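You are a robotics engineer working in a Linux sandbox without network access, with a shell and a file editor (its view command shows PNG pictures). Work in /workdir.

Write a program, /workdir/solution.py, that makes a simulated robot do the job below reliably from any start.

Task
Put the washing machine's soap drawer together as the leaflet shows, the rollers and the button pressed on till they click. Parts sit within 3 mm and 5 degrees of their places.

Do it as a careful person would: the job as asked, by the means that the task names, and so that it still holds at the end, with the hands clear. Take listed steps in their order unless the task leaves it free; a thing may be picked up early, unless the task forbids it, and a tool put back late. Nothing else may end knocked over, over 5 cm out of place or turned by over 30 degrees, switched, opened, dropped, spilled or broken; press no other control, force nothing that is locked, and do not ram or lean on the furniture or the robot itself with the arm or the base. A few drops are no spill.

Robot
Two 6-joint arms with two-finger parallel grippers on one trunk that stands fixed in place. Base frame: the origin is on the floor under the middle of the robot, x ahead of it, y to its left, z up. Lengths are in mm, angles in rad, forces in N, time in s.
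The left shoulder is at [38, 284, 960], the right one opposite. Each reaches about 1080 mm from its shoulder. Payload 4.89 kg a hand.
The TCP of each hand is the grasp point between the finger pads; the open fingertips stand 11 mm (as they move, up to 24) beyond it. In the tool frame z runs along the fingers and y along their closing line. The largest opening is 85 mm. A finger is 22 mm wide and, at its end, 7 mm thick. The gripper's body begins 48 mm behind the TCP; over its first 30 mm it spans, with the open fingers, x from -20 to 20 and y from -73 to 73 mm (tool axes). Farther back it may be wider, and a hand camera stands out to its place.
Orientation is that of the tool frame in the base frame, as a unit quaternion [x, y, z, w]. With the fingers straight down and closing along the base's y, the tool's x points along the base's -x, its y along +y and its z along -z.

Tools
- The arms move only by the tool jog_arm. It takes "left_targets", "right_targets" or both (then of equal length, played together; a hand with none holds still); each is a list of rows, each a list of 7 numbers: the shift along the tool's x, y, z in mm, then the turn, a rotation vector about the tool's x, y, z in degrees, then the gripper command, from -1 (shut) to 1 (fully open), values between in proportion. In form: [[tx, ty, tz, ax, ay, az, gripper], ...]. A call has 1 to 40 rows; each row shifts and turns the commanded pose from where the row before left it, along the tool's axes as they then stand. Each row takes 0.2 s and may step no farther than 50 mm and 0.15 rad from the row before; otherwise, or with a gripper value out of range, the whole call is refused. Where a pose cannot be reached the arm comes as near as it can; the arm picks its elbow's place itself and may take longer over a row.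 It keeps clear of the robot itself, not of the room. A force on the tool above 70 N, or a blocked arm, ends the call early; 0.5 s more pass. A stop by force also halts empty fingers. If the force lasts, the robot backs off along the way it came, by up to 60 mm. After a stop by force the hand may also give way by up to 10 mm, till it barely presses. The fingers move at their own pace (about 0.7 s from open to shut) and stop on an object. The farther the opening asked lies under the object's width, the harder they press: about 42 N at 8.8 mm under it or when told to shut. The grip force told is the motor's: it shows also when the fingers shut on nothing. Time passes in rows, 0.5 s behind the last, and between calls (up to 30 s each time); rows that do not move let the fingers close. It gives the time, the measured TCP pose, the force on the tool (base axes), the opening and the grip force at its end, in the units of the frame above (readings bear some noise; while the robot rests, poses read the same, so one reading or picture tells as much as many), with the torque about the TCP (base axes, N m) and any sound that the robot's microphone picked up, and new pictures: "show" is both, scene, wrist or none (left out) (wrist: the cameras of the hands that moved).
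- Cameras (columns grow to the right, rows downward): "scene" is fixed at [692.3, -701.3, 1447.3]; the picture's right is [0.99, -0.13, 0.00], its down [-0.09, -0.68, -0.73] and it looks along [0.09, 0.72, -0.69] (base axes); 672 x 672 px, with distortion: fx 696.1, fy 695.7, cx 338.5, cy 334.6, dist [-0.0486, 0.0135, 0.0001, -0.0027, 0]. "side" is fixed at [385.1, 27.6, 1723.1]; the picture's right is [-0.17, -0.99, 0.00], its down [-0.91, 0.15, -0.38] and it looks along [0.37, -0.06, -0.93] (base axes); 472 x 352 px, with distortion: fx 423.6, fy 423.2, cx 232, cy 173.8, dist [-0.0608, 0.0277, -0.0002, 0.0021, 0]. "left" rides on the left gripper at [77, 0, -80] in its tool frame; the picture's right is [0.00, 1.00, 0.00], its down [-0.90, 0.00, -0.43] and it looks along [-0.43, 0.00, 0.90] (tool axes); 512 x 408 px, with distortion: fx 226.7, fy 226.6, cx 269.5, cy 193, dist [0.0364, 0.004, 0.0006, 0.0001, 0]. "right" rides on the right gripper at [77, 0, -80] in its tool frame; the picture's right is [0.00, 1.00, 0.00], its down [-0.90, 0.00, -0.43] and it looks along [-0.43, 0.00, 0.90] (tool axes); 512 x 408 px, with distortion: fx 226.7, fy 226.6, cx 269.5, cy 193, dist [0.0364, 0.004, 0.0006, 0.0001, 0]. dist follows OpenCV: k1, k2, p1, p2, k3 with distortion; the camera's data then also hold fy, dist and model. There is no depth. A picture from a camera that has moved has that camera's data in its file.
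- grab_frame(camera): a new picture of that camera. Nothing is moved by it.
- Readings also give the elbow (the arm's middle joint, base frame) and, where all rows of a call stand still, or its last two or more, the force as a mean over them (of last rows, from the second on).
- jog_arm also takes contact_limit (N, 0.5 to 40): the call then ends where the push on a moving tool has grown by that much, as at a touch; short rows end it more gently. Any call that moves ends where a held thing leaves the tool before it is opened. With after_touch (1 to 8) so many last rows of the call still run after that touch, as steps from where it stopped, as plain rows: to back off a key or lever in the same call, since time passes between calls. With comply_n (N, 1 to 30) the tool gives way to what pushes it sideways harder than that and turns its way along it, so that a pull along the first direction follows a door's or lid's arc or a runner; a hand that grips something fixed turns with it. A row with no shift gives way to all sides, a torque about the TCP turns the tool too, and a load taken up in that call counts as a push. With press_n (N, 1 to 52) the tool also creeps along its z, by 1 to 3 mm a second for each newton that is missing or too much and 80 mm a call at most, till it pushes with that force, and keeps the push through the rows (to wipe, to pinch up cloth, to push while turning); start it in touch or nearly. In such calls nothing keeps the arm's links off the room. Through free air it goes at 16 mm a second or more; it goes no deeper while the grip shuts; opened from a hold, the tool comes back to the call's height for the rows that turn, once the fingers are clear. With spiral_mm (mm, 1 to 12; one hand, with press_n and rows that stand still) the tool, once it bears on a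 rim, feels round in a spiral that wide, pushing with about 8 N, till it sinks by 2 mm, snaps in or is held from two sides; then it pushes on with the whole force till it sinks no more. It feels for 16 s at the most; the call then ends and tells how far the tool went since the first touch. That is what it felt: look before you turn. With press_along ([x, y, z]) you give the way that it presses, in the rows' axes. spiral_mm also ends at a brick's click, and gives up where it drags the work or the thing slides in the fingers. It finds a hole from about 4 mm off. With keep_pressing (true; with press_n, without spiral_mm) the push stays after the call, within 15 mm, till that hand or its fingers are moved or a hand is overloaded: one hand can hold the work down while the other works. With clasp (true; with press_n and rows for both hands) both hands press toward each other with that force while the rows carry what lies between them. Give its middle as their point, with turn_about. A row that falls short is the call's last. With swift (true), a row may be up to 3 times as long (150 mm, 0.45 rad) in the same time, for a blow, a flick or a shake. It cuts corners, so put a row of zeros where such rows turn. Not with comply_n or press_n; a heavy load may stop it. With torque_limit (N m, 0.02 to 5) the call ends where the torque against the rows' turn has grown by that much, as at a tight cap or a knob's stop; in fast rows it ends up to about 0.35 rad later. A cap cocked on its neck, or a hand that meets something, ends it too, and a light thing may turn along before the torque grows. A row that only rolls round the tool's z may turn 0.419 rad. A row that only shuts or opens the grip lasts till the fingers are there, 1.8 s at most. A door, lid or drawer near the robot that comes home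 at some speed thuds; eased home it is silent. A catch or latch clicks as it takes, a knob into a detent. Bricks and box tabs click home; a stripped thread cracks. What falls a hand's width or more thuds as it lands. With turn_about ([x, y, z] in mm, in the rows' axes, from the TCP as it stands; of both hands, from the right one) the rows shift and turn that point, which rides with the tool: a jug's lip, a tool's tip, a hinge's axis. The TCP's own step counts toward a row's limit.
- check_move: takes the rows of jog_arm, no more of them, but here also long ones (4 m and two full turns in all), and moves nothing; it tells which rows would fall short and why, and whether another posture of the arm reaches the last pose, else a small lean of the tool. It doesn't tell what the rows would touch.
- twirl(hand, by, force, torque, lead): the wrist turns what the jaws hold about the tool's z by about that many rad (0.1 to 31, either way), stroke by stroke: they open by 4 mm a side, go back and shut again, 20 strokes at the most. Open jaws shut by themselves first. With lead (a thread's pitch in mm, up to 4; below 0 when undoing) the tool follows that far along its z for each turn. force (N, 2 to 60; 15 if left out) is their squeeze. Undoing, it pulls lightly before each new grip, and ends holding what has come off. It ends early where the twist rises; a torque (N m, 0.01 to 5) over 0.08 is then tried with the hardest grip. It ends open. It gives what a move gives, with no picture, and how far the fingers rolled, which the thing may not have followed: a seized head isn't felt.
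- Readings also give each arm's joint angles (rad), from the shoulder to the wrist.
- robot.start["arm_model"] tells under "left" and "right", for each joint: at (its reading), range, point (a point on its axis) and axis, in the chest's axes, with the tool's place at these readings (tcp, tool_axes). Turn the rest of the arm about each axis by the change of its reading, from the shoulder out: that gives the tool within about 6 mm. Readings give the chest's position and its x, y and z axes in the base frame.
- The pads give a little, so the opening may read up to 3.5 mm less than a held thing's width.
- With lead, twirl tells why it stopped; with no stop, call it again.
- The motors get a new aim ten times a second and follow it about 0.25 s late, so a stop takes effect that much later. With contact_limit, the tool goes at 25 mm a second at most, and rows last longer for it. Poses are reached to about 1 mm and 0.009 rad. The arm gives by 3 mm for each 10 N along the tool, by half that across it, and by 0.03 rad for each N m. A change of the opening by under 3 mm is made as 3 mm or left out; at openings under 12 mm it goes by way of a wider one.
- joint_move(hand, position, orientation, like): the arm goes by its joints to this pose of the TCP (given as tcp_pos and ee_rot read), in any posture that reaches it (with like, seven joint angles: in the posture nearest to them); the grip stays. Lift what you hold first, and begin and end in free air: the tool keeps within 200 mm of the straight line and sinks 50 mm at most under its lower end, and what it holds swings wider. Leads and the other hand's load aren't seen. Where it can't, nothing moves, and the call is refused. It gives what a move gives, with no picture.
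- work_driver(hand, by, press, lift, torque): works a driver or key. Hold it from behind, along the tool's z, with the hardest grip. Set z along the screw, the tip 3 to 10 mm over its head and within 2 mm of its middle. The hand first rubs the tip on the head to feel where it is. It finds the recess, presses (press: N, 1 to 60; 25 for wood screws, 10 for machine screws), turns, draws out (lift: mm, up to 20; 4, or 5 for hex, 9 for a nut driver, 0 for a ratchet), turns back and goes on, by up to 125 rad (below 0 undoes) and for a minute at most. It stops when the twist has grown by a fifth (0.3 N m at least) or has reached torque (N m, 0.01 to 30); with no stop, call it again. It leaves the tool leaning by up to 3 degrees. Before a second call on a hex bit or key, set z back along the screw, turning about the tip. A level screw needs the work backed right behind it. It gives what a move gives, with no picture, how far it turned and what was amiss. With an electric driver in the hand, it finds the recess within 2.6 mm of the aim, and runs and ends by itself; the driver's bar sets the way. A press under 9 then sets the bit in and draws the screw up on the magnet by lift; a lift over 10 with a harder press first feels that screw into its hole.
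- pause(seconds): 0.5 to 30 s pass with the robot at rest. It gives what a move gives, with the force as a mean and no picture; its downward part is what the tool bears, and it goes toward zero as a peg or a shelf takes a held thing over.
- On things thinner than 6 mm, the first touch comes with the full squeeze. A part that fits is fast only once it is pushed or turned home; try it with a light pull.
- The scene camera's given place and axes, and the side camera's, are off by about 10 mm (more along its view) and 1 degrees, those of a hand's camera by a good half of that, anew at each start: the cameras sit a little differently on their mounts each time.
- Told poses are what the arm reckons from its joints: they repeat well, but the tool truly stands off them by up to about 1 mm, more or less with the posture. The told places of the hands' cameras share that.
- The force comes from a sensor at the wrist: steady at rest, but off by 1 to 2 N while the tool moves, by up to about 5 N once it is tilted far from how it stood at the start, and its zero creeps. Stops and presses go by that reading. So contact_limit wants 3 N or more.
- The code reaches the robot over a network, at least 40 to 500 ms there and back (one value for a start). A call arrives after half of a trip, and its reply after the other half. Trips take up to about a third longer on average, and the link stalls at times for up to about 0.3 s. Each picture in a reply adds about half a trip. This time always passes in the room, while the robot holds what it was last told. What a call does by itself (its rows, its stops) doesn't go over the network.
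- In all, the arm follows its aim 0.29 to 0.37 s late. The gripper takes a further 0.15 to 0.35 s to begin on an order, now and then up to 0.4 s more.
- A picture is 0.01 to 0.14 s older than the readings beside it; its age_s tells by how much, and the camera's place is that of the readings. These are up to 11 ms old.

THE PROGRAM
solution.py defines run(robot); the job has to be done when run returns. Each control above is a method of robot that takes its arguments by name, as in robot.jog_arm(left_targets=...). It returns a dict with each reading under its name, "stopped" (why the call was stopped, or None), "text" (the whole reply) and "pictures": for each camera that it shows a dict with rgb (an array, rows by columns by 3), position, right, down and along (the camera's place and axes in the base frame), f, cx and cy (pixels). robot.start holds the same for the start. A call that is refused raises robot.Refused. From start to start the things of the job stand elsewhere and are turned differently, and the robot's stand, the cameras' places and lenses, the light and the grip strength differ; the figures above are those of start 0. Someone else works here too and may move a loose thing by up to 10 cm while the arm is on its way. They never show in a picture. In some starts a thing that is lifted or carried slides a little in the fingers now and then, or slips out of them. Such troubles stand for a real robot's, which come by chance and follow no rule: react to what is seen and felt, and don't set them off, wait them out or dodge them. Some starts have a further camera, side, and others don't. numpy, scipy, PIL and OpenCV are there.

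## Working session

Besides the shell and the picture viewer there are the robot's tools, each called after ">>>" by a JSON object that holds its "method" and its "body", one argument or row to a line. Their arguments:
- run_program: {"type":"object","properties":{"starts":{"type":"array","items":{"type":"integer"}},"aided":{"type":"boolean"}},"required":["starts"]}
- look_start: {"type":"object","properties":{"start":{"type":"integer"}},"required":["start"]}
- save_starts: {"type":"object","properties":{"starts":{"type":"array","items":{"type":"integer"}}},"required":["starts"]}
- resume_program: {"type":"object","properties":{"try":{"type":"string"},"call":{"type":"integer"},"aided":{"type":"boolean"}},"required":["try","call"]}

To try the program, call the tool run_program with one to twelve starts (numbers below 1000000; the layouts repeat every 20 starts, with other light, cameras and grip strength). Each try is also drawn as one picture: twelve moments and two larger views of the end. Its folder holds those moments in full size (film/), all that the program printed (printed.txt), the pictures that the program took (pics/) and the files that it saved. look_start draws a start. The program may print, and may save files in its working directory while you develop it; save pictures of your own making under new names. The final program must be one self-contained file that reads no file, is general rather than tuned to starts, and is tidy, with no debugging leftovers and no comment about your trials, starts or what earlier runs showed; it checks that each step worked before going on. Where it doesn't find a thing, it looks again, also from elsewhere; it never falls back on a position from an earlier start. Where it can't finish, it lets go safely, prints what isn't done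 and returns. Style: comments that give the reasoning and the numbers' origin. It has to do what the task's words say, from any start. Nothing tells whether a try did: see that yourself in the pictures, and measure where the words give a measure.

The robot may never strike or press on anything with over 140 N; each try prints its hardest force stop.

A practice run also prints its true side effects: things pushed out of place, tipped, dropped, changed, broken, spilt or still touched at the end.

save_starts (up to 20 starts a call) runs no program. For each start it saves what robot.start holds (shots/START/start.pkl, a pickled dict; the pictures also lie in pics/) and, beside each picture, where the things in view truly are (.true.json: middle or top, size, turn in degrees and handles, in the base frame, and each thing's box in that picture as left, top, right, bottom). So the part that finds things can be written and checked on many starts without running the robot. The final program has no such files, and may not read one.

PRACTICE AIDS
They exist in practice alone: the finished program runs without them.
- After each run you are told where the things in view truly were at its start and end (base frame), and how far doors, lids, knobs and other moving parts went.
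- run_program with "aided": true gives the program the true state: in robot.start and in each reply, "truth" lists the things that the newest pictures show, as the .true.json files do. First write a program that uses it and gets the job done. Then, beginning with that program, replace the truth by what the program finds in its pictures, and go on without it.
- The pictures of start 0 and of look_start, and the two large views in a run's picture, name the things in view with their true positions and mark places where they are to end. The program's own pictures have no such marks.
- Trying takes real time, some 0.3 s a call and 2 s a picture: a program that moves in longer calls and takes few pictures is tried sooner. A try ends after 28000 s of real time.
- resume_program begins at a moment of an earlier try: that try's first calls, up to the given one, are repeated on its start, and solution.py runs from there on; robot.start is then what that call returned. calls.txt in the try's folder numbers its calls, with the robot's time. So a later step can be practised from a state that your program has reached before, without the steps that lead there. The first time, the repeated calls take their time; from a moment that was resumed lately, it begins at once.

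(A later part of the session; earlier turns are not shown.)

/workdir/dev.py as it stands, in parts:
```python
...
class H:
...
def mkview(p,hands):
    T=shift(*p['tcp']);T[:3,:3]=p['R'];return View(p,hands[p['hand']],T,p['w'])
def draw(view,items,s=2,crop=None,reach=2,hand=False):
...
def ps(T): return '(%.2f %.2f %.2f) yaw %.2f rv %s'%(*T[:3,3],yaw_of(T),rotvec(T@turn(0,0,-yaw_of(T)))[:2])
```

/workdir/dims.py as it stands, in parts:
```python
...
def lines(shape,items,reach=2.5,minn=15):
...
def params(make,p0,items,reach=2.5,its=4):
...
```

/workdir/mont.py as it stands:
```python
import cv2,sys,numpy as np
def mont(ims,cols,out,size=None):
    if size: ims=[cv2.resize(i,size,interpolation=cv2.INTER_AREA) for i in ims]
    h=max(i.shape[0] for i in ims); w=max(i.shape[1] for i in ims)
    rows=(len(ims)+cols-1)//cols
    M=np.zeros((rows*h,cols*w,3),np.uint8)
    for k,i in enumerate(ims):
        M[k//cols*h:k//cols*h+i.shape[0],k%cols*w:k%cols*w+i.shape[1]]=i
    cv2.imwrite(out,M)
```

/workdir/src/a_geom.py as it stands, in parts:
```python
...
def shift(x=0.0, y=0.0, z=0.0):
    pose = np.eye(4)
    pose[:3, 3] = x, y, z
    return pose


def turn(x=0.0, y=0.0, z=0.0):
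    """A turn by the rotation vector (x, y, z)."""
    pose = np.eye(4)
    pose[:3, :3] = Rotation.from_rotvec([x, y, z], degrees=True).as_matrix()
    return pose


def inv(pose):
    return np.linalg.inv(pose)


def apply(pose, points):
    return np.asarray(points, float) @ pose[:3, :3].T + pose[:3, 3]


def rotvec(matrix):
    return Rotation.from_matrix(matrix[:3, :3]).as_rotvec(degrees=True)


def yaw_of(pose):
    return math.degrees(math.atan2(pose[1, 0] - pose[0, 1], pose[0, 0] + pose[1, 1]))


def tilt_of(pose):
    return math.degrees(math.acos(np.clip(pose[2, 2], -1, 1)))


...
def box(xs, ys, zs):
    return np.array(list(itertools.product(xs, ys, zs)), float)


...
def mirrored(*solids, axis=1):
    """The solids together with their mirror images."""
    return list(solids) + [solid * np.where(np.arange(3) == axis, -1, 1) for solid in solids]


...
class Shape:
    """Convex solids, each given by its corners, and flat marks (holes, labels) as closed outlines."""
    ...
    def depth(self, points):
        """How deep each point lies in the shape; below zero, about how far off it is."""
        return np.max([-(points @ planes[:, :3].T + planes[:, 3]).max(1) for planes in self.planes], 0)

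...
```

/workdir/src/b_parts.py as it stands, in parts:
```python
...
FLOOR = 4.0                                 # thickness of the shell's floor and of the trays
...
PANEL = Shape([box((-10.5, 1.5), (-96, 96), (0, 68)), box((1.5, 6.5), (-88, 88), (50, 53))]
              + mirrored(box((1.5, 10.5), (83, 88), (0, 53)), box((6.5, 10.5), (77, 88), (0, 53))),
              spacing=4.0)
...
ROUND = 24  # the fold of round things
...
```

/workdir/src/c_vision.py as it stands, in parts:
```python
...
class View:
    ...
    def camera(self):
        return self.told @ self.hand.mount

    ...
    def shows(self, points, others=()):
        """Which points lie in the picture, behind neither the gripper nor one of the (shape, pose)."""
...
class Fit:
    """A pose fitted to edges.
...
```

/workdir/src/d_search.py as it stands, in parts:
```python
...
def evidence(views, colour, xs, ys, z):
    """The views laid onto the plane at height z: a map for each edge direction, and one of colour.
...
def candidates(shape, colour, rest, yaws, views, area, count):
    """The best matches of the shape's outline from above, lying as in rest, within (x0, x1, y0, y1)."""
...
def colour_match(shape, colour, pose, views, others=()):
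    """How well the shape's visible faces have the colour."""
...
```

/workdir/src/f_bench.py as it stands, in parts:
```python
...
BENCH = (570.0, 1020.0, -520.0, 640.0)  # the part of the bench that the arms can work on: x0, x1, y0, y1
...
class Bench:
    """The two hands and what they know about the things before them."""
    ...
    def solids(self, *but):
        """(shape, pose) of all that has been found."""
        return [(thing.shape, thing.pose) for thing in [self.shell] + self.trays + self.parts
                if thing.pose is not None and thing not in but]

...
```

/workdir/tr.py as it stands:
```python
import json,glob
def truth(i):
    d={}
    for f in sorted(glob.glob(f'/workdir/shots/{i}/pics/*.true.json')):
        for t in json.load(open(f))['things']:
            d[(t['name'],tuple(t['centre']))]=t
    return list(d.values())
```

```bash
cd /workdir && cat >> src/f_bench.py <<'EOF'

    def fit(self, thing, guess, views, slack=4.0, held=()):
        """The thing's fit near the guess, with a merit that also counts its colour.

        It is taken to stand level, unless a tilt (it may rest on a tray's rim) fits clearly better.
        """
        middle = apply(guess, thing.shape.middle)
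        others = [(shape, pose) for shape, pose in self.solids(thing)
                  if np.linalg.norm(apply(pose, shape.middle) - middle) < shape.radius + thing.shape.radius + 60]
        others += held
        outline = apply(guess, thing.shape.points[::7])
        views = sorted(views, key=lambda view: np.linalg.norm(view.camera[:3, 3] - middle)
                       / (view.shows(outline, others).mean() + 0.01))[:5]
        angle = min(8.0, math.degrees(slack / thing.shape.radius))
        fit = Fit(thing.shape, guess, views, (slack, slack, 3, 0.05, 0.05, angle), (5, 3, 2), others)
        if isinstance(thing, Part) and fit.quality > 0.2:
            tilted = Fit(thing.shape, fit.pose, views, (3, 3, 3, 8, 8, 4), (4, 3, 2), others)
            if tilted.quality > fit.quality + 0.04 and np.linalg.norm(rotvec(tilted.pose @ inv(fit.pose))[:2]) > 3:
                fit = tilted
        fit.colour = colour_match(thing.shape, thing.colour, fit.pose, views, others)
        fit.merit = fit.quality * min(1.0, fit.colour / 0.7) * min(1.0, fit.count / 30)
        return fit

    def overlaps(self, thing, pose):
        """Whether the thing would take up the room of another."""
        for other in [self.shell] + self.parts:
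            if other is not thing and other.pose is not None:
                into = inv(other.pose) @ pose
                if max(other.shape.depth(apply(into, thing.shape.skin)).max(),
                       thing.shape.depth(apply(inv(into), other.shape.skin)).max()) > 2.5:
                    return True
        return False

    def search(self, thing, views, area):
        """All fits of the thing standing upright in the area, the best first."""
        table = views[0].hand.table
        rest = shift(z=table + (FLOOR / 2 if isinstance(thing, Part) else 0))
        step = 2 if thing.shape.radius > 60 else 6
        yaws = np.arange(0, 360 / thing.fold, step) if thing.fold < ROUND else [0]
        guesses = candidates(thing.shape, thing.colour, rest, yaws, views, area, 6 if thing.shape.radius < 60 else 2)
        if thing.fold == 1:
            guesses += [guess @ turn(z=180) for guess in guesses]
        fits = [self.fit(thing, guess, views) for guess in guesses]
        return sorted((fit for fit in fits if not self.overlaps(thing, fit.pose)), key=lambda fit: -fit.merit)
EOF
cat >> dev.py <<'EOF'
def note(*a): pass
class FakeRobot: pass
def load(run,start=0):
    D=pickle.load(open(f'/workdir/runs/{run}/D.pkl','rb'))
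    r=FakeRobot();r.start=pickle.load(open(f'/workdir/shots/{start}/start.pkl','rb'))
    b=Bench(r);hs={h.name:h for h in b.hands}
    for n,h in hs.items(): h.mount=D['mounts'][n];h.table=739.9
    return b,[mkview(p,hs) for p in D['views']],D
EOF
cat > t5.py <<'EOF'
from dev import *
from tr import truth
for run in sys.argv[1:]:
    i=int(run.split('start')[1])%20;b,V,D=load(run,i);b.shell.pose=D['shell'];T=truth(i)
    V=[V[k] for k in (0,1,2,3,12,13,14,15)]
    order=b.trays+sorted(b.parts,key=lambda p:(p.colour in('white','black','grey'),-p.shape.radius))
    for th in order:
        t0=time.time();F=b.search(th,V,BENCH);s=''
        for f in F[:3]:
            m=apply(f.pose,th.shape.middle);t=min(T,key=lambda t:np.linalg.norm(m-t['centre']))
            s+=' | %.2f q%.2f c%.2f n%d %s %s y%.0f t%.0f'%(f.merit,f.quality,f.colour,f.count,t['name'][-6:],(m-t['centre']).round(0),(yaw_of(f.pose)-t['yaw']+90)%360-180,tilt_of(f.pose))
        if F: th.pose=F[0].pose
        print('%-18s %.0fs'%(th.name,time.time()-t0),s)
EOF
python t5.py 006_start9 006_start1 006_start15
```

```text
cup tray           1s  | 0.48 q0.55 c0.61 n1377  cover [19. 45. -4.] y-180 t0 | 0.40 q0.47 c0.61 n1301  cover [ 9. 46. -3.] y-180 t0
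panel tray         1s  | 0.40 q0.43 c0.65 n1217 l tray [-10.  -1.  -5.] y-0 t0 | 0.38 q0.41 c0.65 n1217 l tray [ 3. -0. -5.] y0 t0
pink insert        3s  | 0.95 q0.95 c0.95 n1504 insert [0. 2. 0.] y-179 t0 | 0.60 q0.60 c0.85 n1411 insert [-3. 10.  1.] y91 t0 | 0.52 q0.52 c0.85 n1511 insert [-5.  5.  0.] y180 t0
blue insert        4s  | 0.86 q0.86 c0.96 n1556 insert [ 0.  1. -0.] y-179 t0 | 0.44 q0.44 c0.87 n1551 insert [ 9. -0. -1.] y2 t0 | 0.38 q0.38 c0.84 n1557 insert [ 5. -6. -1.] y89 t0
flap               2s  | 0.87 q0.87 c0.73 n616 d flap [ 0. -0. -1.] y1 t0 | 0.54 q0.54 c0.88 n484 insert [-26.   2.  -7.] y-180 t0 | 0.54 q0.54 c0.97 n416 insert [ -9. -18.  -6.] y89 t10
pink cover         2s  | 0.84 q0.84 c0.92 n730  cover [0. 1. 1.] y0 t9 | 0.41 q0.41 c0.71 n667  cover [-12.  -2.  -2.] y-1 t0 | 0.18 q0.93 c0.14 n166 insert [  0.   2. -27.] y-180 t0
blue cover         2s  | 0.88 q0.88 c0.98 n808  cover [-0.  1. -0.] y-180 t0 | 0.43 q0.43 c0.75 n884  cover [14. -1.  0.] y-179 t0 | 0.40 q0.40 c0.74 n809  cover [-13.   2.  -0.] y0 t0
button             1s  | 0.78 q0.78 c0.73 n354 button [ 0.  1. -0.] y-2 t0 | 0.00 q0.49 c0.00 n333 roller [-2. -1. -3.] y-3 t7 | 0.00 q0.40 c0.00 n375 roller [-2.  0. -2.] y-0 t0
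panel              2s  | 0.86 q0.86 c0.97 n575  panel [ 0.  0. -2.] y0 t0 | 0.73 q0.73 c0.97 n702  panel [ 1.  6. -1.] y-1 t4 | 0.37 q0.37 c0.76 n1364  panel [ 4. 11.  2.] y-179 t0
comb               2s  | 0.77 q0.77 c0.99 n298  shell [-110.  -10.   -3.] y3 t6 | 0.76 q0.76 c1.00 n264  shell [-112.  -26.   -2.] y2 t4 | 0.75 q0.75 c0.91 n309  shell [-105.   55.   -2.] y-1 t4
pink insert's tube 1s  | 0.82 q0.82 c0.99 n547 n tube [-0.  1.  0.] y4 t0 | 0.82 q0.82 c0.99 n528 n tube [ 0.  1. -1.] y5 t0 | 0.48 q0.48 c0.91 n530  shell [70. -8. 13.] y5 t4
blue insert's tube 1s  | 0.96 q0.96 c0.97 n331 n tube [-0.  1. -0.] y4 t0 | 0.82 q0.82 c0.99 n528 n tube [ 0.  1. -1.] y5 t0 | 0.48 q0.48 c0.91 n530  shell [70. -8. 13.] y5 t4
left roller        1s  | 0.71 q0.71 c0.88 n460 roller [0. 1. 0.] y0 t0 | 0.68 q0.68 c0.89 n352 roller [-0.  1. -0.] y-2 t0 | 0.30 q0.30 c0.77 n306  shell [ -6.   4. -16.] y5 t13
right roller       1s  | 0.71 q0.71 c0.88 n459 roller [0. 1. 0.] y-3 t0 | 0.68 q0.68 c0.89 n352 roller [-0.  1. -0.] y-2 t0 | 0.30 q0.30 c0.77 n306  shell [ -6.   4. -16.] y5 t13
cup tray           1s  | 0.41 q0.47 c0.62 n926 l tray [-10.  -9.  -4.] y90 t0 | 0.40 q0.58 c0.48 n919 p tray [1. 0. 0.] y-0 t0
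panel tray         1s  | 0.59 q0.60 c0.68 n935 l tray [ 1.  0. -4.] y90 t0 | 0.31 q0.40 c0.54 n779 l tray [  0. -10.  -7.] y90 t0
pink insert        3s  | 0.91 q0.91 c0.74 n720 insert [1. 0. 1.] y0 t0 | 0.53 q0.53 c0.71 n720 insert [2. 6. 2.] y1 t0 | 0.40 q0.48 c0.59 n770 insert [ -0. -12.   0.] y1 t9
blue insert        4s  | 0.89 q0.89 c0.87 n1839 insert [ 1. -1.  1.] y0 t0 | 0.48 q0.48 c0.77 n1829 insert [-5.  6.  1.] y89 t0 | 0.43 q0.43 c0.74 n1863 insert [-5. -7.  0.] y90 t0
flap               2s  | 0.73 q0.93 c0.54 n538 d flap [ 0. -0. -0.] y-0 t0 | 0.51 q0.51 c0.87 n449 insert [27. -1. -5.] y-178 t0 | 0.47 q0.47 c0.76 n594 insert [-25.  -2.   7.] y-0 t0
pink cover         1s  | 0.56 q0.86 c0.46 n710  cover [ 1. -0.  1.] y-180 t0 | 0.00 q0.87 c0.00 n743  cover [ 1. -0.  1.] y-0 t0
blue cover         2s  | 0.87 q0.87 c0.84 n743  cover [ 1. -0.  1.] y-0 t0 | 0.38 q0.39 c0.69 n724  cover [-12.  -0.   1.] y-0 t0 | 0.33 q0.37 c0.63 n761  cover [14. -0.  0.] y180 t0
button             1s  | 0.63 q0.79 c0.56 n252 button [1. 0. 0.] y2 t0 | 0.19 q0.38 c0.35 n88 roller [-96.  72.  -2.] y3 t0 | 0.00 q0.38 c0.00 n184 n tube [  4.   0. -24.] y-0 t17
panel              3s  | 0.80 q0.80 c0.93 n816  panel [ 0.  1. -2.] y0 t0 | 0.79 q0.79 c0.93 n816  panel [ 0.  1. -2.] y0 t0 | 0.45 q0.45 c0.77 n1577  panel [-2.  8. 13.] y179 t4
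comb               1s  | 0.96 q0.96 c0.94 n190  shell [-24. -16.  -0.] y90 t3 | 0.95 q0.95 c0.99 n166  shell [-26.  59.   3.] y89 t0 | 0.95 q0.95 c0.99 n128  shell [-26.  76.   4.] y90 t0
pink insert's tube 1s  | 0.84 q0.84 c0.95 n277 n tube [1. 0. 0.] y0 t0 | 0.79 q0.79 c0.93 n160 n tube [1. 0. 1.] y-1 t0
blue insert's tube 1s  | 0.85 q0.85 c0.95 n277 n tube [ 1. -0.  0.] y2 t0 | 0.79 q0.79 c0.93 n160 n tube [1. 0. 1.] y-1 t0
left roller        1s  | 0.86 q0.86 c0.89 n303 roller [ 1. -0.  1.] y4 t0 | 0.66 q0.75 c0.62 n165 roller [ 0.  0. -1.] y3 t0 | 0.00 q0.00 c0.00 n0  cover [ 0.  0. -1.] y0 t0
right roller       1s  | 0.87 q0.87 c0.89 n301 roller [ 1. -0.  1.] y4 t0 | 0.66 q0.75 c0.62 n165 roller [ 0.  0. -1.] y3 t0 | 0.00 q0.00 c0.00 n0  cover [ 0.  0. -1.] y0 t0
cup tray           1s  | 0.46 q0.49 c0.67 n811 p tray [-8.  0.  0.] y0 t0 | 0.46 q0.51 c0.62 n823 p tray [-0. -0. -0.] y180 t0
panel tray         1s  | 0.59 q0.59 c0.72 n910 l tray [-0.  1. -4.] y-0 t0 | 0.40 q0.40 c0.72 n915 l tray [-0. -6. -6.] y-1 t0
pink insert        4s  | 0.92 q0.92 c0.97 n902 insert [ 0. -0.  1.] y-0 t0 | 0.45 q0.45 c0.92 n888 insert [-8.  3.  1.] y-0 t0 | 0.45 q0.45 c0.83 n974 insert [8. 4. 1.] y-90 t0
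blue insert        4s  | 0.82 q0.82 c0.94 n1444 insert [ 0. -0.  1.] y-0 t0 | 0.49 q0.49 c0.86 n1400 insert [8. 0. 1.] y0 t0 | 0.43 q0.43 c0.82 n1448 insert [-6.  6.  1.] y89 t0
flap               2s  | 0.82 q0.82 c0.77 n795 d flap [ 0.  1. -0.] y-1 t0 | 0.60 q0.60 c0.92 n289 insert [-26.  -1.  -7.] y-1 t0 | 0.55 q0.55 c0.94 n282 insert [25. -2. -7.] y179 t5
pink cover         2s  | 0.74 q0.74 c0.82 n575  cover [-0.  0.  0.] y1 t0 | 0.54 q0.54 c0.74 n573  cover [-6. -5.  0.] y0 t0 | 0.00 q0.85 c0.00 n647  cover [0. 0. 1.] y0 t0
blue cover         2s  | 0.85 q0.85 c0.95 n647  cover [0. 0. 1.] y0 t0 | 0.35 q0.35 c0.73 n652  cover [14.  0.  1.] y180 t0 | 0.33 q0.33 c0.74 n664  cover [-13.   0.   1.] y-0 t0
button             1s  | 0.77 q0.77 c0.93 n167 button [-0.  1.  1.] y-3 t0 | 0.36 q0.36 c0.95 n151 button [ 0.  2. -9.] y-3 t9 | 0.00 q0.36 c0.00 n154 roller [-2.  3. -5.] y-2 t0
panel              3s  | 0.86 q0.86 c0.99 n864  panel [ 1.  0. -3.] y-0 t0 | 0.85 q0.85 c0.99 n863  panel [ 1.  0. -3.] y-0 t0 | 0.38 q0.38 c0.88 n1523  panel [-2. -6. 12.] y180 t0
comb               2s  | 0.89 q0.89 c1.00 n45  panel [ 4. 30. -7.] y-1 t0 | 0.75 q0.75 c0.95 n165  shell [-110.    1.    6.] y0 t0 | 0.73 q0.73 c1.00 n227  shell [-109.  -53.    3.] y-1 t6
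pink insert's tube 1s  | 0.85 q0.85 c0.99 n248 n tube [ 0.  0. -1.] y-2 t0 | 0.76 q0.76 c0.97 n188 n tube [0. 0. 0.] y2 t0 | 0.41 q0.41 c0.97 n591  shell [183.  41.   6.] y-2 t4
blue insert's tube 1s  | 1.00 q1.00 c1.00 n162 n tube [ 0.  0. -1.] y2 t0 | 0.76 q0.76 c0.97 n188 n tube [0. 0. 0.] y2 t0 | 0.41 q0.41 c0.97 n591  shell [183.  41.   6.] y-2 t4
left roller        1s  | 0.74 q0.74 c0.92 n187 roller [-1.  1.  1.] y-4 t0 | 0.66 q0.66 c0.96 n156 roller [ 0.  1. -0.] y-1 t0 | 0.13 q0.13 c0.92 n284  shell [-90.   3. -15.] y0 t0
right roller       1s  | 0.74 q0.74 c0.92 n186 roller [-1.  1.  1.] y-2 t0 | 0.66 q0.66 c0.96 n156 roller [ 0.  1. -0.] y-1 t0 | 0.13 q0.13 c0.92 n284  shell [-90.   3. -15.] y0 t0
```

```bash
cd /workdir && cat > t4.py <<'EOF'
from dims import *
b,V,D=load('006_start15',15)
T=shift(745.4,-122.6,739.9)@turn(z=3)
sh=b.trays[1].shape
f=Fit(sh,T,V[12:24],(3,3,.1,.05,.05,2));print(ps(f.pose),f.quality)
lines(sh,[(v,f.pose) for v in V[12:24]],3)
P=pickle.load(open('P12.pkl','rb'));hs={'left':H(),'right':H()}
print(P[0].keys())
mont([draw(V[14],[(sh,f.pose)],3),draw(V[17],[(sh,f.pose)],3)],1,'v/a.png')
EOF
python t4.py
```

```text
(744.69 -122.30 739.74) yaw 2.56 rv [-0.    0.01] 0.6370693837942746
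z [-110.  110.    0.] 20 [-0.6 -0.8 -0. ] | y [-110.   -0.   12.] 150 [ 0.1 -0.  -0.8] | y [-107.   -0.   12.] 148 [-0.3 -0.   0.1] | y [107.   0.  12.] 207 [ 1.  -0.  -0.3] | y [110.  -0.  12.] 231 [-2.1  0.   0. ] | x [   0. -110.    0.] 100 [ 0.  -1.5  1.7] | x [  -0. -110.   12.] 163 [-0.   0.1 -1.1] | x [   0. -107.   12.] 153 [ 0.  -0.5  0.6] | x [  0. 107.  12.] 189 [-0.   0.4 -0. ] | x [  0. 110.   0.] 311 [-0.   0.7  1.8] | x [  0. 110.  12.] 190 [ 0.  -1.  -2.5] | 
dict_keys(['position', 'right', 'down', 'along', 'f', 'cx', 'cy', 'fy', 'dist', 'model', 'age_s', 'rgb', 'tcp', 'R', 'hand', 'tag', 'q', 'w', 'Rc', 'tc'])
```

View /workdir/v/a.png

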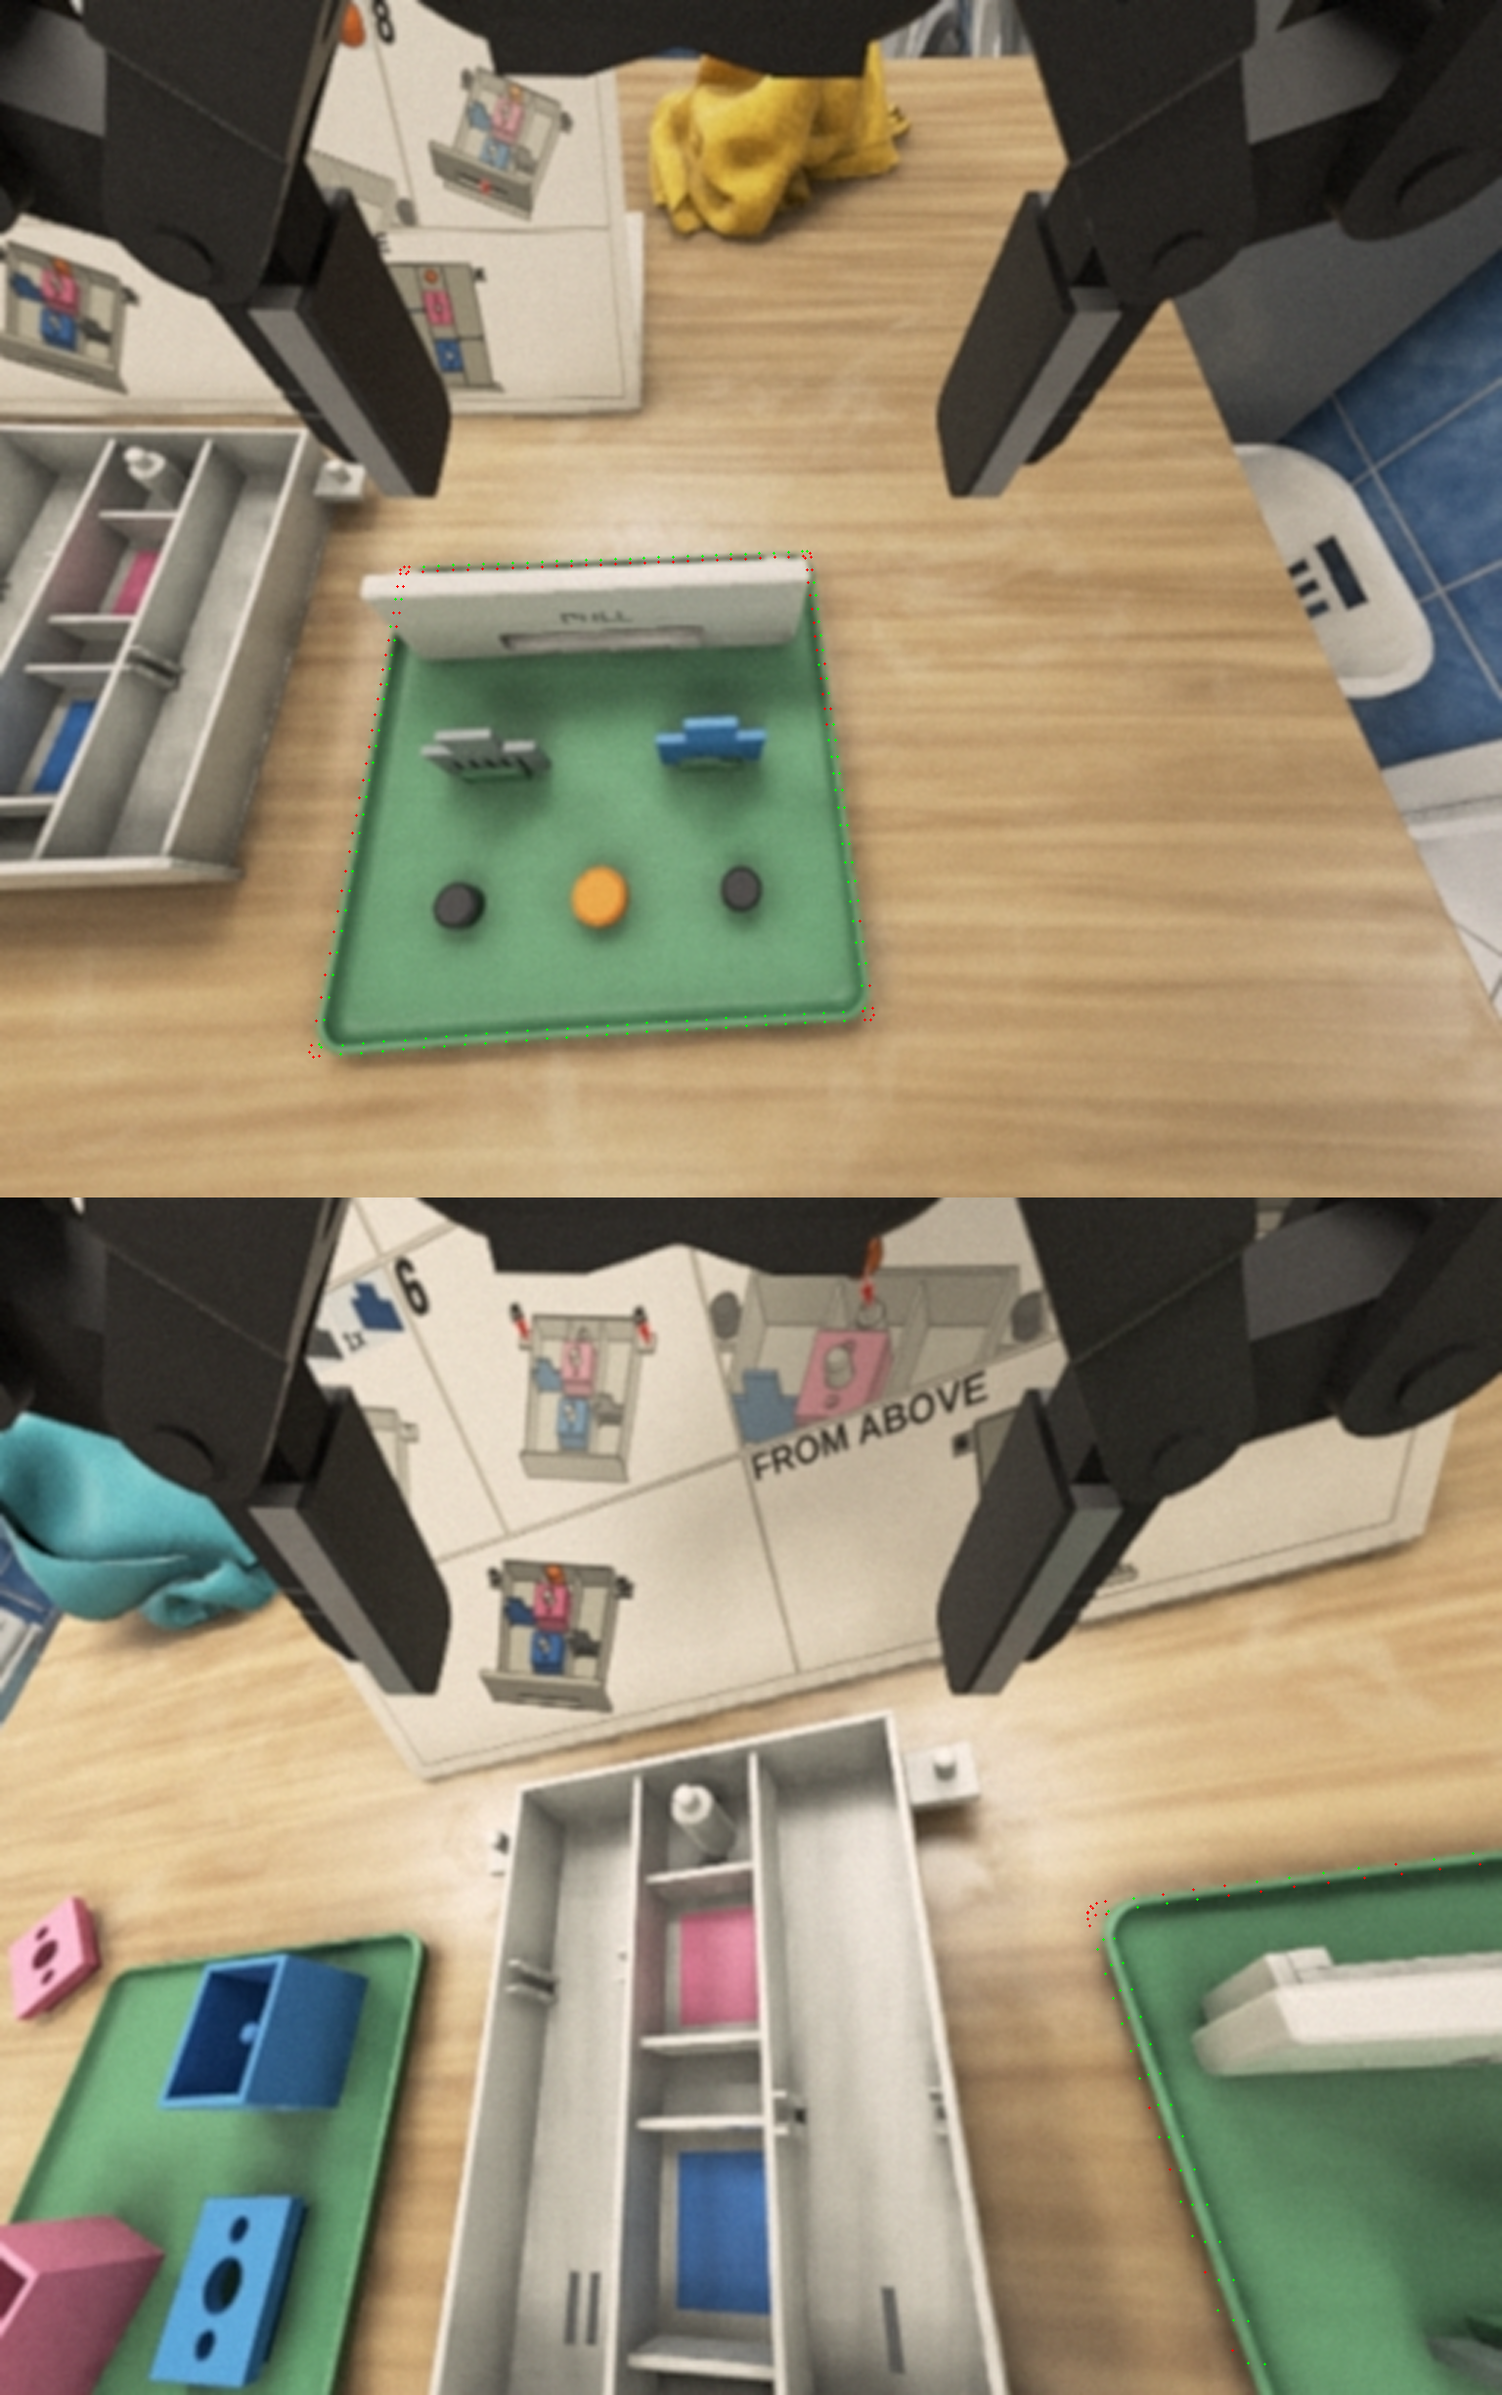

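```bash
cd /workdir && cat > t4.py <<'EOF'
from dims import *
from tr import truth
ims=[]
for run in ('006_start9','006_start1','006_start15'):
    i=int(run.split('start')[1]);b,V,D=load(run,i);V=[V[k] for k in (0,1,2,3,12,13,14,15)]
    xs,ys=np.arange(540,1100,2.),np.arange(-520,640,2.)
    g=evidence(V,'green',xs,ys,750)[-1];ims.append(cv2.cvtColor((g*255).astype(np.uint8),cv2.COLOR_GRAY2BGR))
    m=cv2.morphologyEx((g>0.25).astype(np.uint8),cv2.MORPH_OPEN,np.ones((2,2)))
    for c in cv2.findContours(cv2.morphologyEx(m,cv2.MORPH_CLOSE,np.ones((5,5))),cv2.RETR_EXTERNAL,cv2.CHAIN_APPROX_NONE)[0]:
        (x,y),(w,h),a=cv2.minAreaRect((c[:,0]*2+[xs[0],ys[0]]).astype(np.float32))
        if w*h>5000: print(np.round([x,y,w,h,a],1))
    print([(t['centre'],t['yaw']) for t in truth(i) if 'tray' in t['name']])
mont(ims,3,'v/a.png')
P=pickle.load(open('P12.pkl','rb'));hs={'left':H(),'right':H()}
for n,m in (('left',[-1.665,-5.9,12.431,-0.21,-0.375,0.006]),('right',[1.706,5.947,6.007,-0.036,-0.3,-0.037])): hs[n].mount=shift(*m[:3])@turn(*m[3:])
V=[mkview(p,hs) for p in P]
T=shift(821,-225,743.6)@turn(z=8);vs=V[54:66]+V[42:44]
def mk(c,top,d,e):
    return Shape([np.vstack([box((-10.5,1.5),(-96+e,96-e),(0,top-c)),box((-10.5+d,1.5-d),(-96,96),(0,top-c)),box((-10.5+c,1.5-c),(-96+c,96-c),(top,))]), box((1.5, 6.5), (-88, 88), (50, 53))]+ mirrored(box((1.5, 10.5), (83, 88), (0, 53)), box((6.5, 10.5), (77, 88), (0, 53))),spacing=4.0)
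f=Fit(PANEL,T,vs,(3,3,.1,.05,.05,2));print(ps(f.pose),f.quality)
lines(PANEL,[(v,f.pose) for v in vs],3)
mont([draw(V[k],[(PANEL,f.pose)],4,crop=700) for k in (58,59,60,61,62,64)],3,'v/b.png')
EOF
python t4.py
```

```text
[827.6 221.9 201.7 238.8  83.4]
[ 877.  -277.3  216.3  220.8    2.4]
[([876.0, -280.0, 749.0], -88.0)]
[753. 262. 196. 234.  90.]
[ 756.5 -228.9  218.9  216.8   86.5]
[([750.0, 260.0, 746.0], -90.0), ([754.0, -231.0, 749.0], -94.0)]
[751. 363. 198. 238.  90.]
[ 746.3 -119.9  218.6  221.1    2.5]
[([750.0, 360.0, 746.0], -90.0), ([745.0, -123.0, 749.0], -87.0)]
(820.87 -224.77 742.93) yaw 7.68 rv [-0.02 -0.06] 0.6097114063215758
z [-10.5 -96.    0. ] 96 [-0.2  2.2 -0. ] | z [-10.5  96.    0. ] 61 [-0.1 -0.2 -0. ] | z [ 1.5 96.   0. ] 24 [-0.4 -1.2  0. ] | z [  6.5 -77.    0. ] 23 [-1.4 -6.7 -0. ] | z [ 10.5 -88.    0. ] 26 [ 0.1 -0.   0. ] | z [ 10.5 -77.    0. ] 37 [-0.1 -1.7 -0. ] | z [10.5 77.   0. ] 15 [-0.2  1.6  0. ] | z [10.5 88.   0. ] 30 [-0.2  2.   0. ] | y [-10.5   0.    0. ] 299 [-0.5 -0.   3.5] | y [-10.5   0.   68. ] 461 [ 0.  -0.  -0.6] | y [1.5 0.  0. ] 68 [-0.7  0.  -0.3] | y [ 1.5 -0.  68. ] 452 [-0.3  0.  -0.7] | y [ 6.5  0.  50. ] 101 [ 0.1 -0.   3.3] | y [ 6.5 -0.  53. ] 256 [0.1 0.  0.3] | y [10.5  0.  53. ] 48 [0.3 0.  0.5] | x [ -0. -96.  68.] 28 [ 0.   0.9 -0.3] | x [  0. -88.  53.] 19 [-0.  -1.3  1. ] | x [ 0. 88. 53.] 16 [ 0.  -1.4  1.8] | x [-0. 96. 68.] 20 [ 0.  -0.4 -0.2] | 
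```

View /workdir/v/b.png

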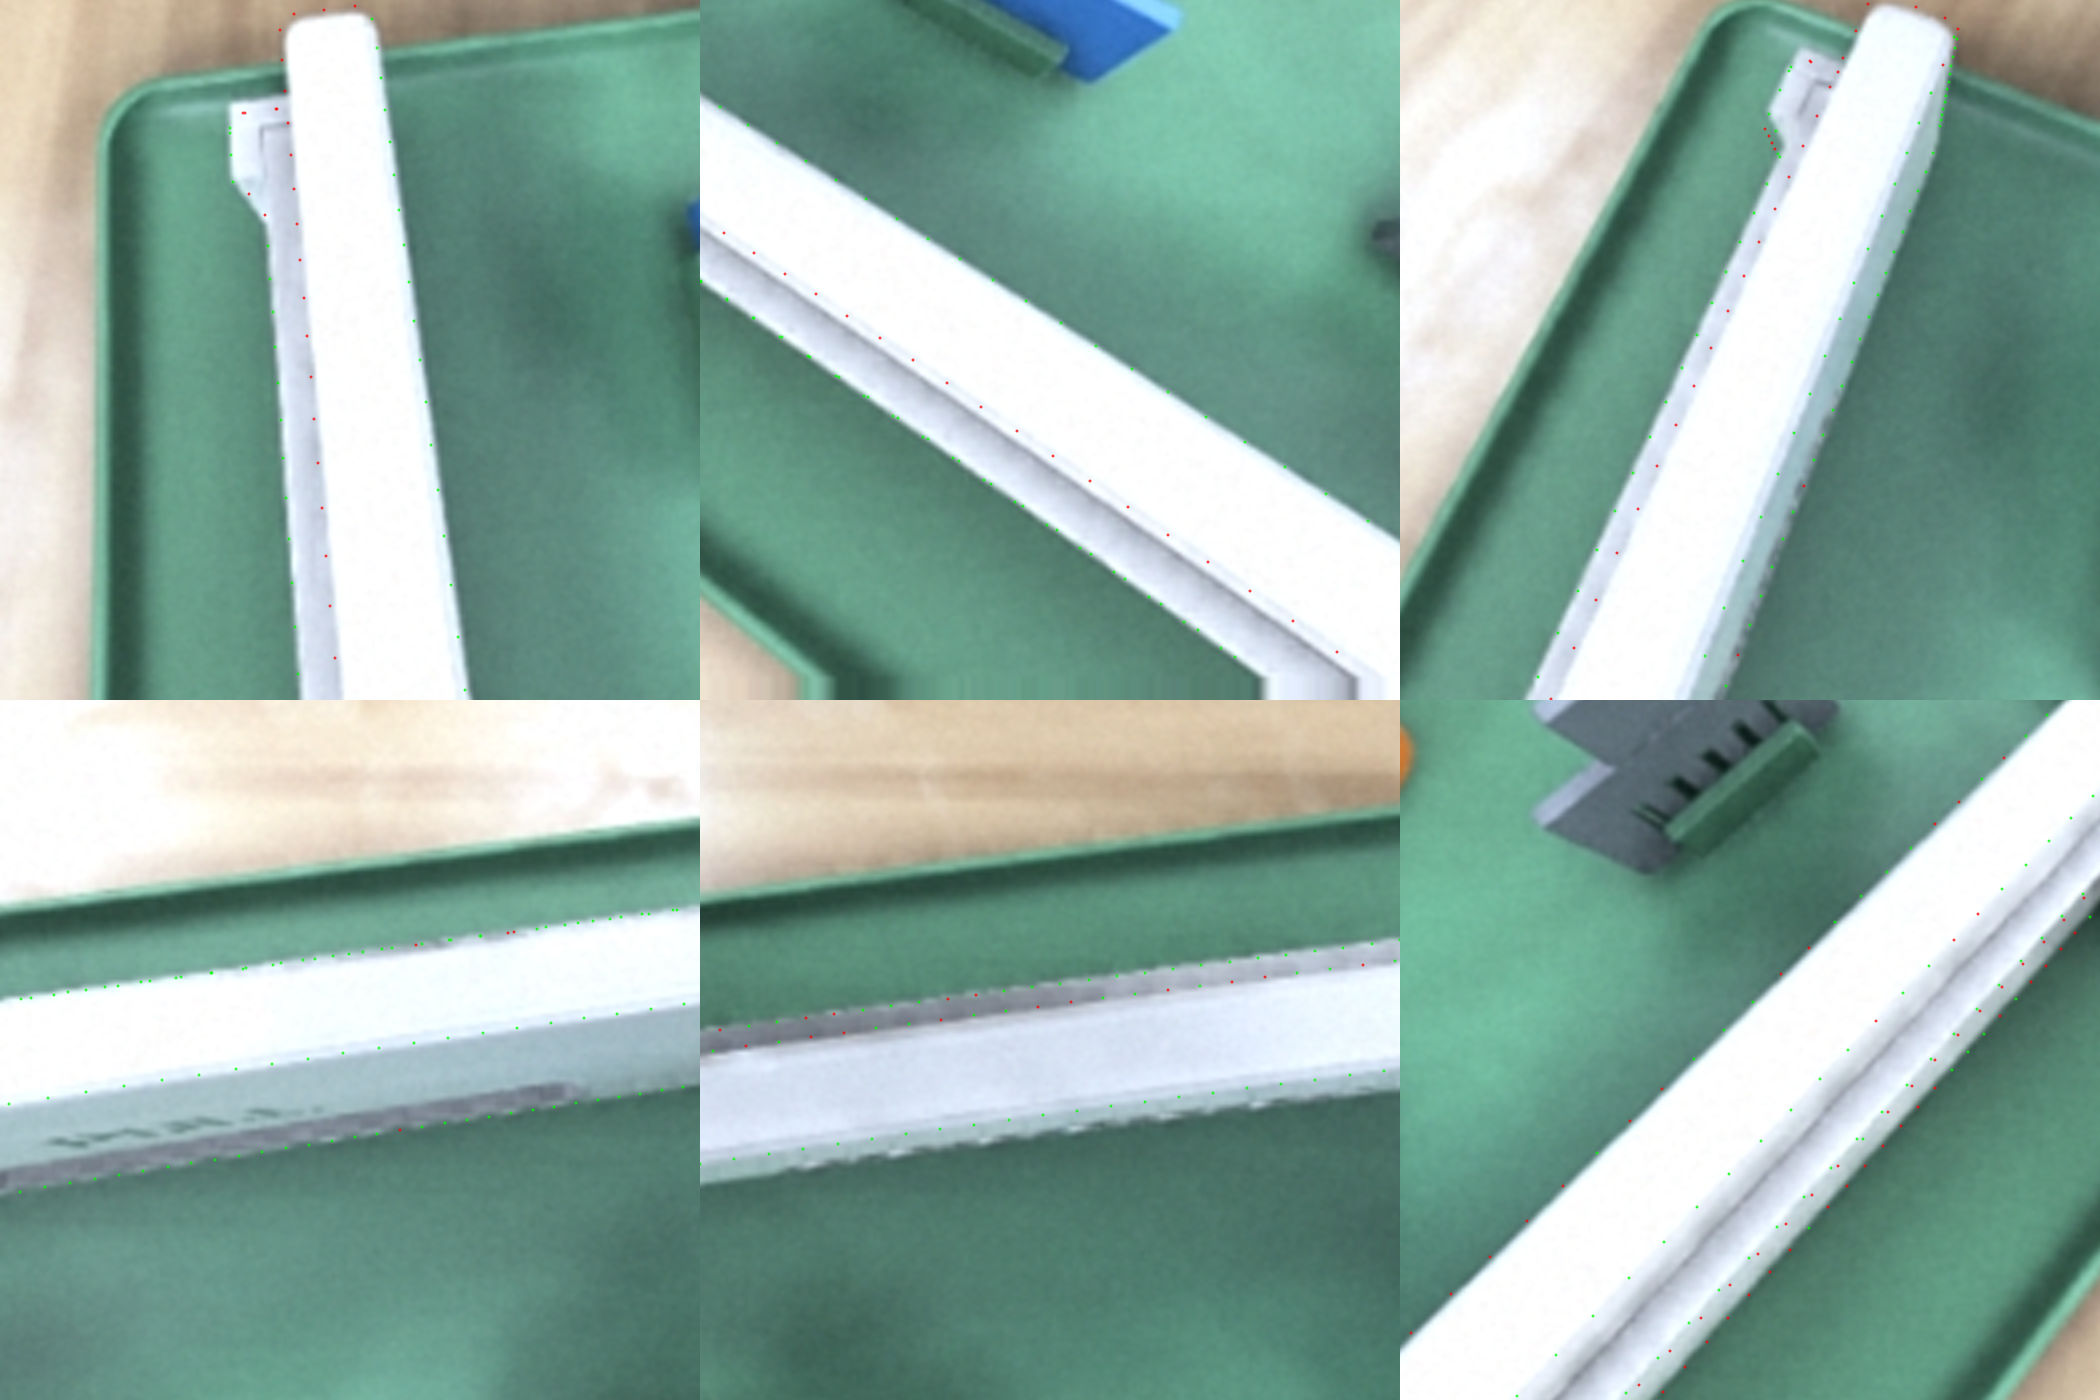

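```bash
cd /workdir && cat > t4.py <<'EOF'
from dims import *
P=pickle.load(open('P12.pkl','rb'));hs={'left':H(),'right':H()}
for n,m in (('left',[-1.665,-5.9,12.431,-0.21,-0.375,0.006]),('right',[1.706,5.947,6.007,-0.036,-0.3,-0.037])): hs[n].mount=shift(*m[:3])@turn(*m[3:])
V=[mkview(p,hs) for p in P]
T=shift(821,-225,743.6)@turn(z=7.7);vs=V[54:66]+V[42:54]
def mk(c,top,h,yo,yi,xl,xh,L):
    x0,x1=-10.5,1.5
    plate=np.vstack([box((x0,x1),(-L+c,L-c),(c,top-c)),box((x0+c,x1-c),(-L,L),(c,top-c)),box((x0+c,x1-c),(-L+c,L-c),(0,top))])
    return Shape([plate, box((1, xl), (-yo, yo), (h-3, h))]+ mirrored(box((1, xh), (yo-4, yo), (0, h)), box((xl, xh), (yi, yo), (0, h))),spacing=4.0)
p=[1.5,68,53,88,77,6.5,10.5,96]
for k in range(3):
    s=mk(*p);f=Fit(s,T,vs,(3,3,.001,.005,.005,2));T=f.pose;print(ps(f.pose),f.quality)
    p,e,n=params(mk,p,[(v,T) for v in vs],2.5,2);print(p,e,n)
lines(s,[(v,f.pose) for v in vs],3)
mont([draw(V[k],[(s,f.pose)],2) for k in (55,57,64,65)],2,'v/b.png')
EOF
python t4.py
```

```text
(820.71 -224.53 743.60) yaw 7.68 rv [ 0. -0.] 0.7301242848688104
[ 1.21 67.71 53.06 87.17 78.97  6.57 10.78 95.62] 0.4315186259174507 4819
(820.76 -224.50 743.60) yaw 7.65 rv [ 0. -0.] 0.7570921985815603
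[ 1.19 67.68 53.11 86.61 79.14  6.53 10.79 95.59] 0.4273961170714225 4859
(820.78 -224.49 743.60) yaw 7.65 rv [ 0. -0.] 0.7611439842209073
[ 1.18 67.65 53.05 86.54 79.16  6.51 10.77 95.58] 0.4233327805428736 4869
z [-10.5 -94.4   0. ] 247 [ 0.2 -0.2  0. ] | z [-10.5  94.4   0. ] 120 [0. 0. 0.] | z [ -9.3 -95.6   0. ] 61 [ 0.6 -0.2 -0. ] | z [-9.3 95.6  0. ] 79 [ 0.  -0.1 -0. ] | z [ 0.3 95.6  0. ] 32 [-2.   0.6 -0. ] | z [ 1.5 94.4  0. ] 21 [-0.5  0.2  0. ] | z [  6.5 -79.1   0. ] 24 [-1.2 -4.5 -0. ] | z [ 10.8 -86.6   0. ] 26 [ 0.1 -0.   0. ] | z [ 10.8 -79.1   0. ] 44 [-0.1 -0.1 -0. ] | z [10.8 79.1  0. ] 17 [-0.6 -0.   0. ] | z [10.8 86.6  0. ] 28 [-0.4  2.9  0. ] | y [-10.5   0.    1.2] 716 [-0.3 -0.   1.1] | y [-10.5  -0.   66.5] 781 [0.  0.  0.1] | y [-9.3  0.   0. ] 88 [-0.8 -0.   1.8] | y [-9.3  0.  67.7] 743 [-0.6 -0.   0.4] | y [ 0.3  0.  67.7] 706 [ 0.7 -0.  -0.7] | y [1.5 0.  1.2] 67 [-0.4  0.  -0.5] | y [ 1.5 -0.  66.5] 436 [-0.3  0.  -0.2] | y [ 6.5  0.  50.1] 101 [0.1 0.  2.6] | y [ 6.5 -0.  53.1] 260 [ 0.  -0.  -0.3] | y [10.8  0.  53.1] 45 [-0.1  0.   0.7] | x [ -0.  -95.6  66.5] 16 [ 0.  -0.2 -0.1] | x [ -0.  -94.4  67.7] 39 [ 0.  -0.9 -0.5] | x [  0.  -86.6  53.1] 18 [0.  1.8 2.6] | x [ 0.  86.6 53.1] 16 [ 0.  -0.3  1. ] | 
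```

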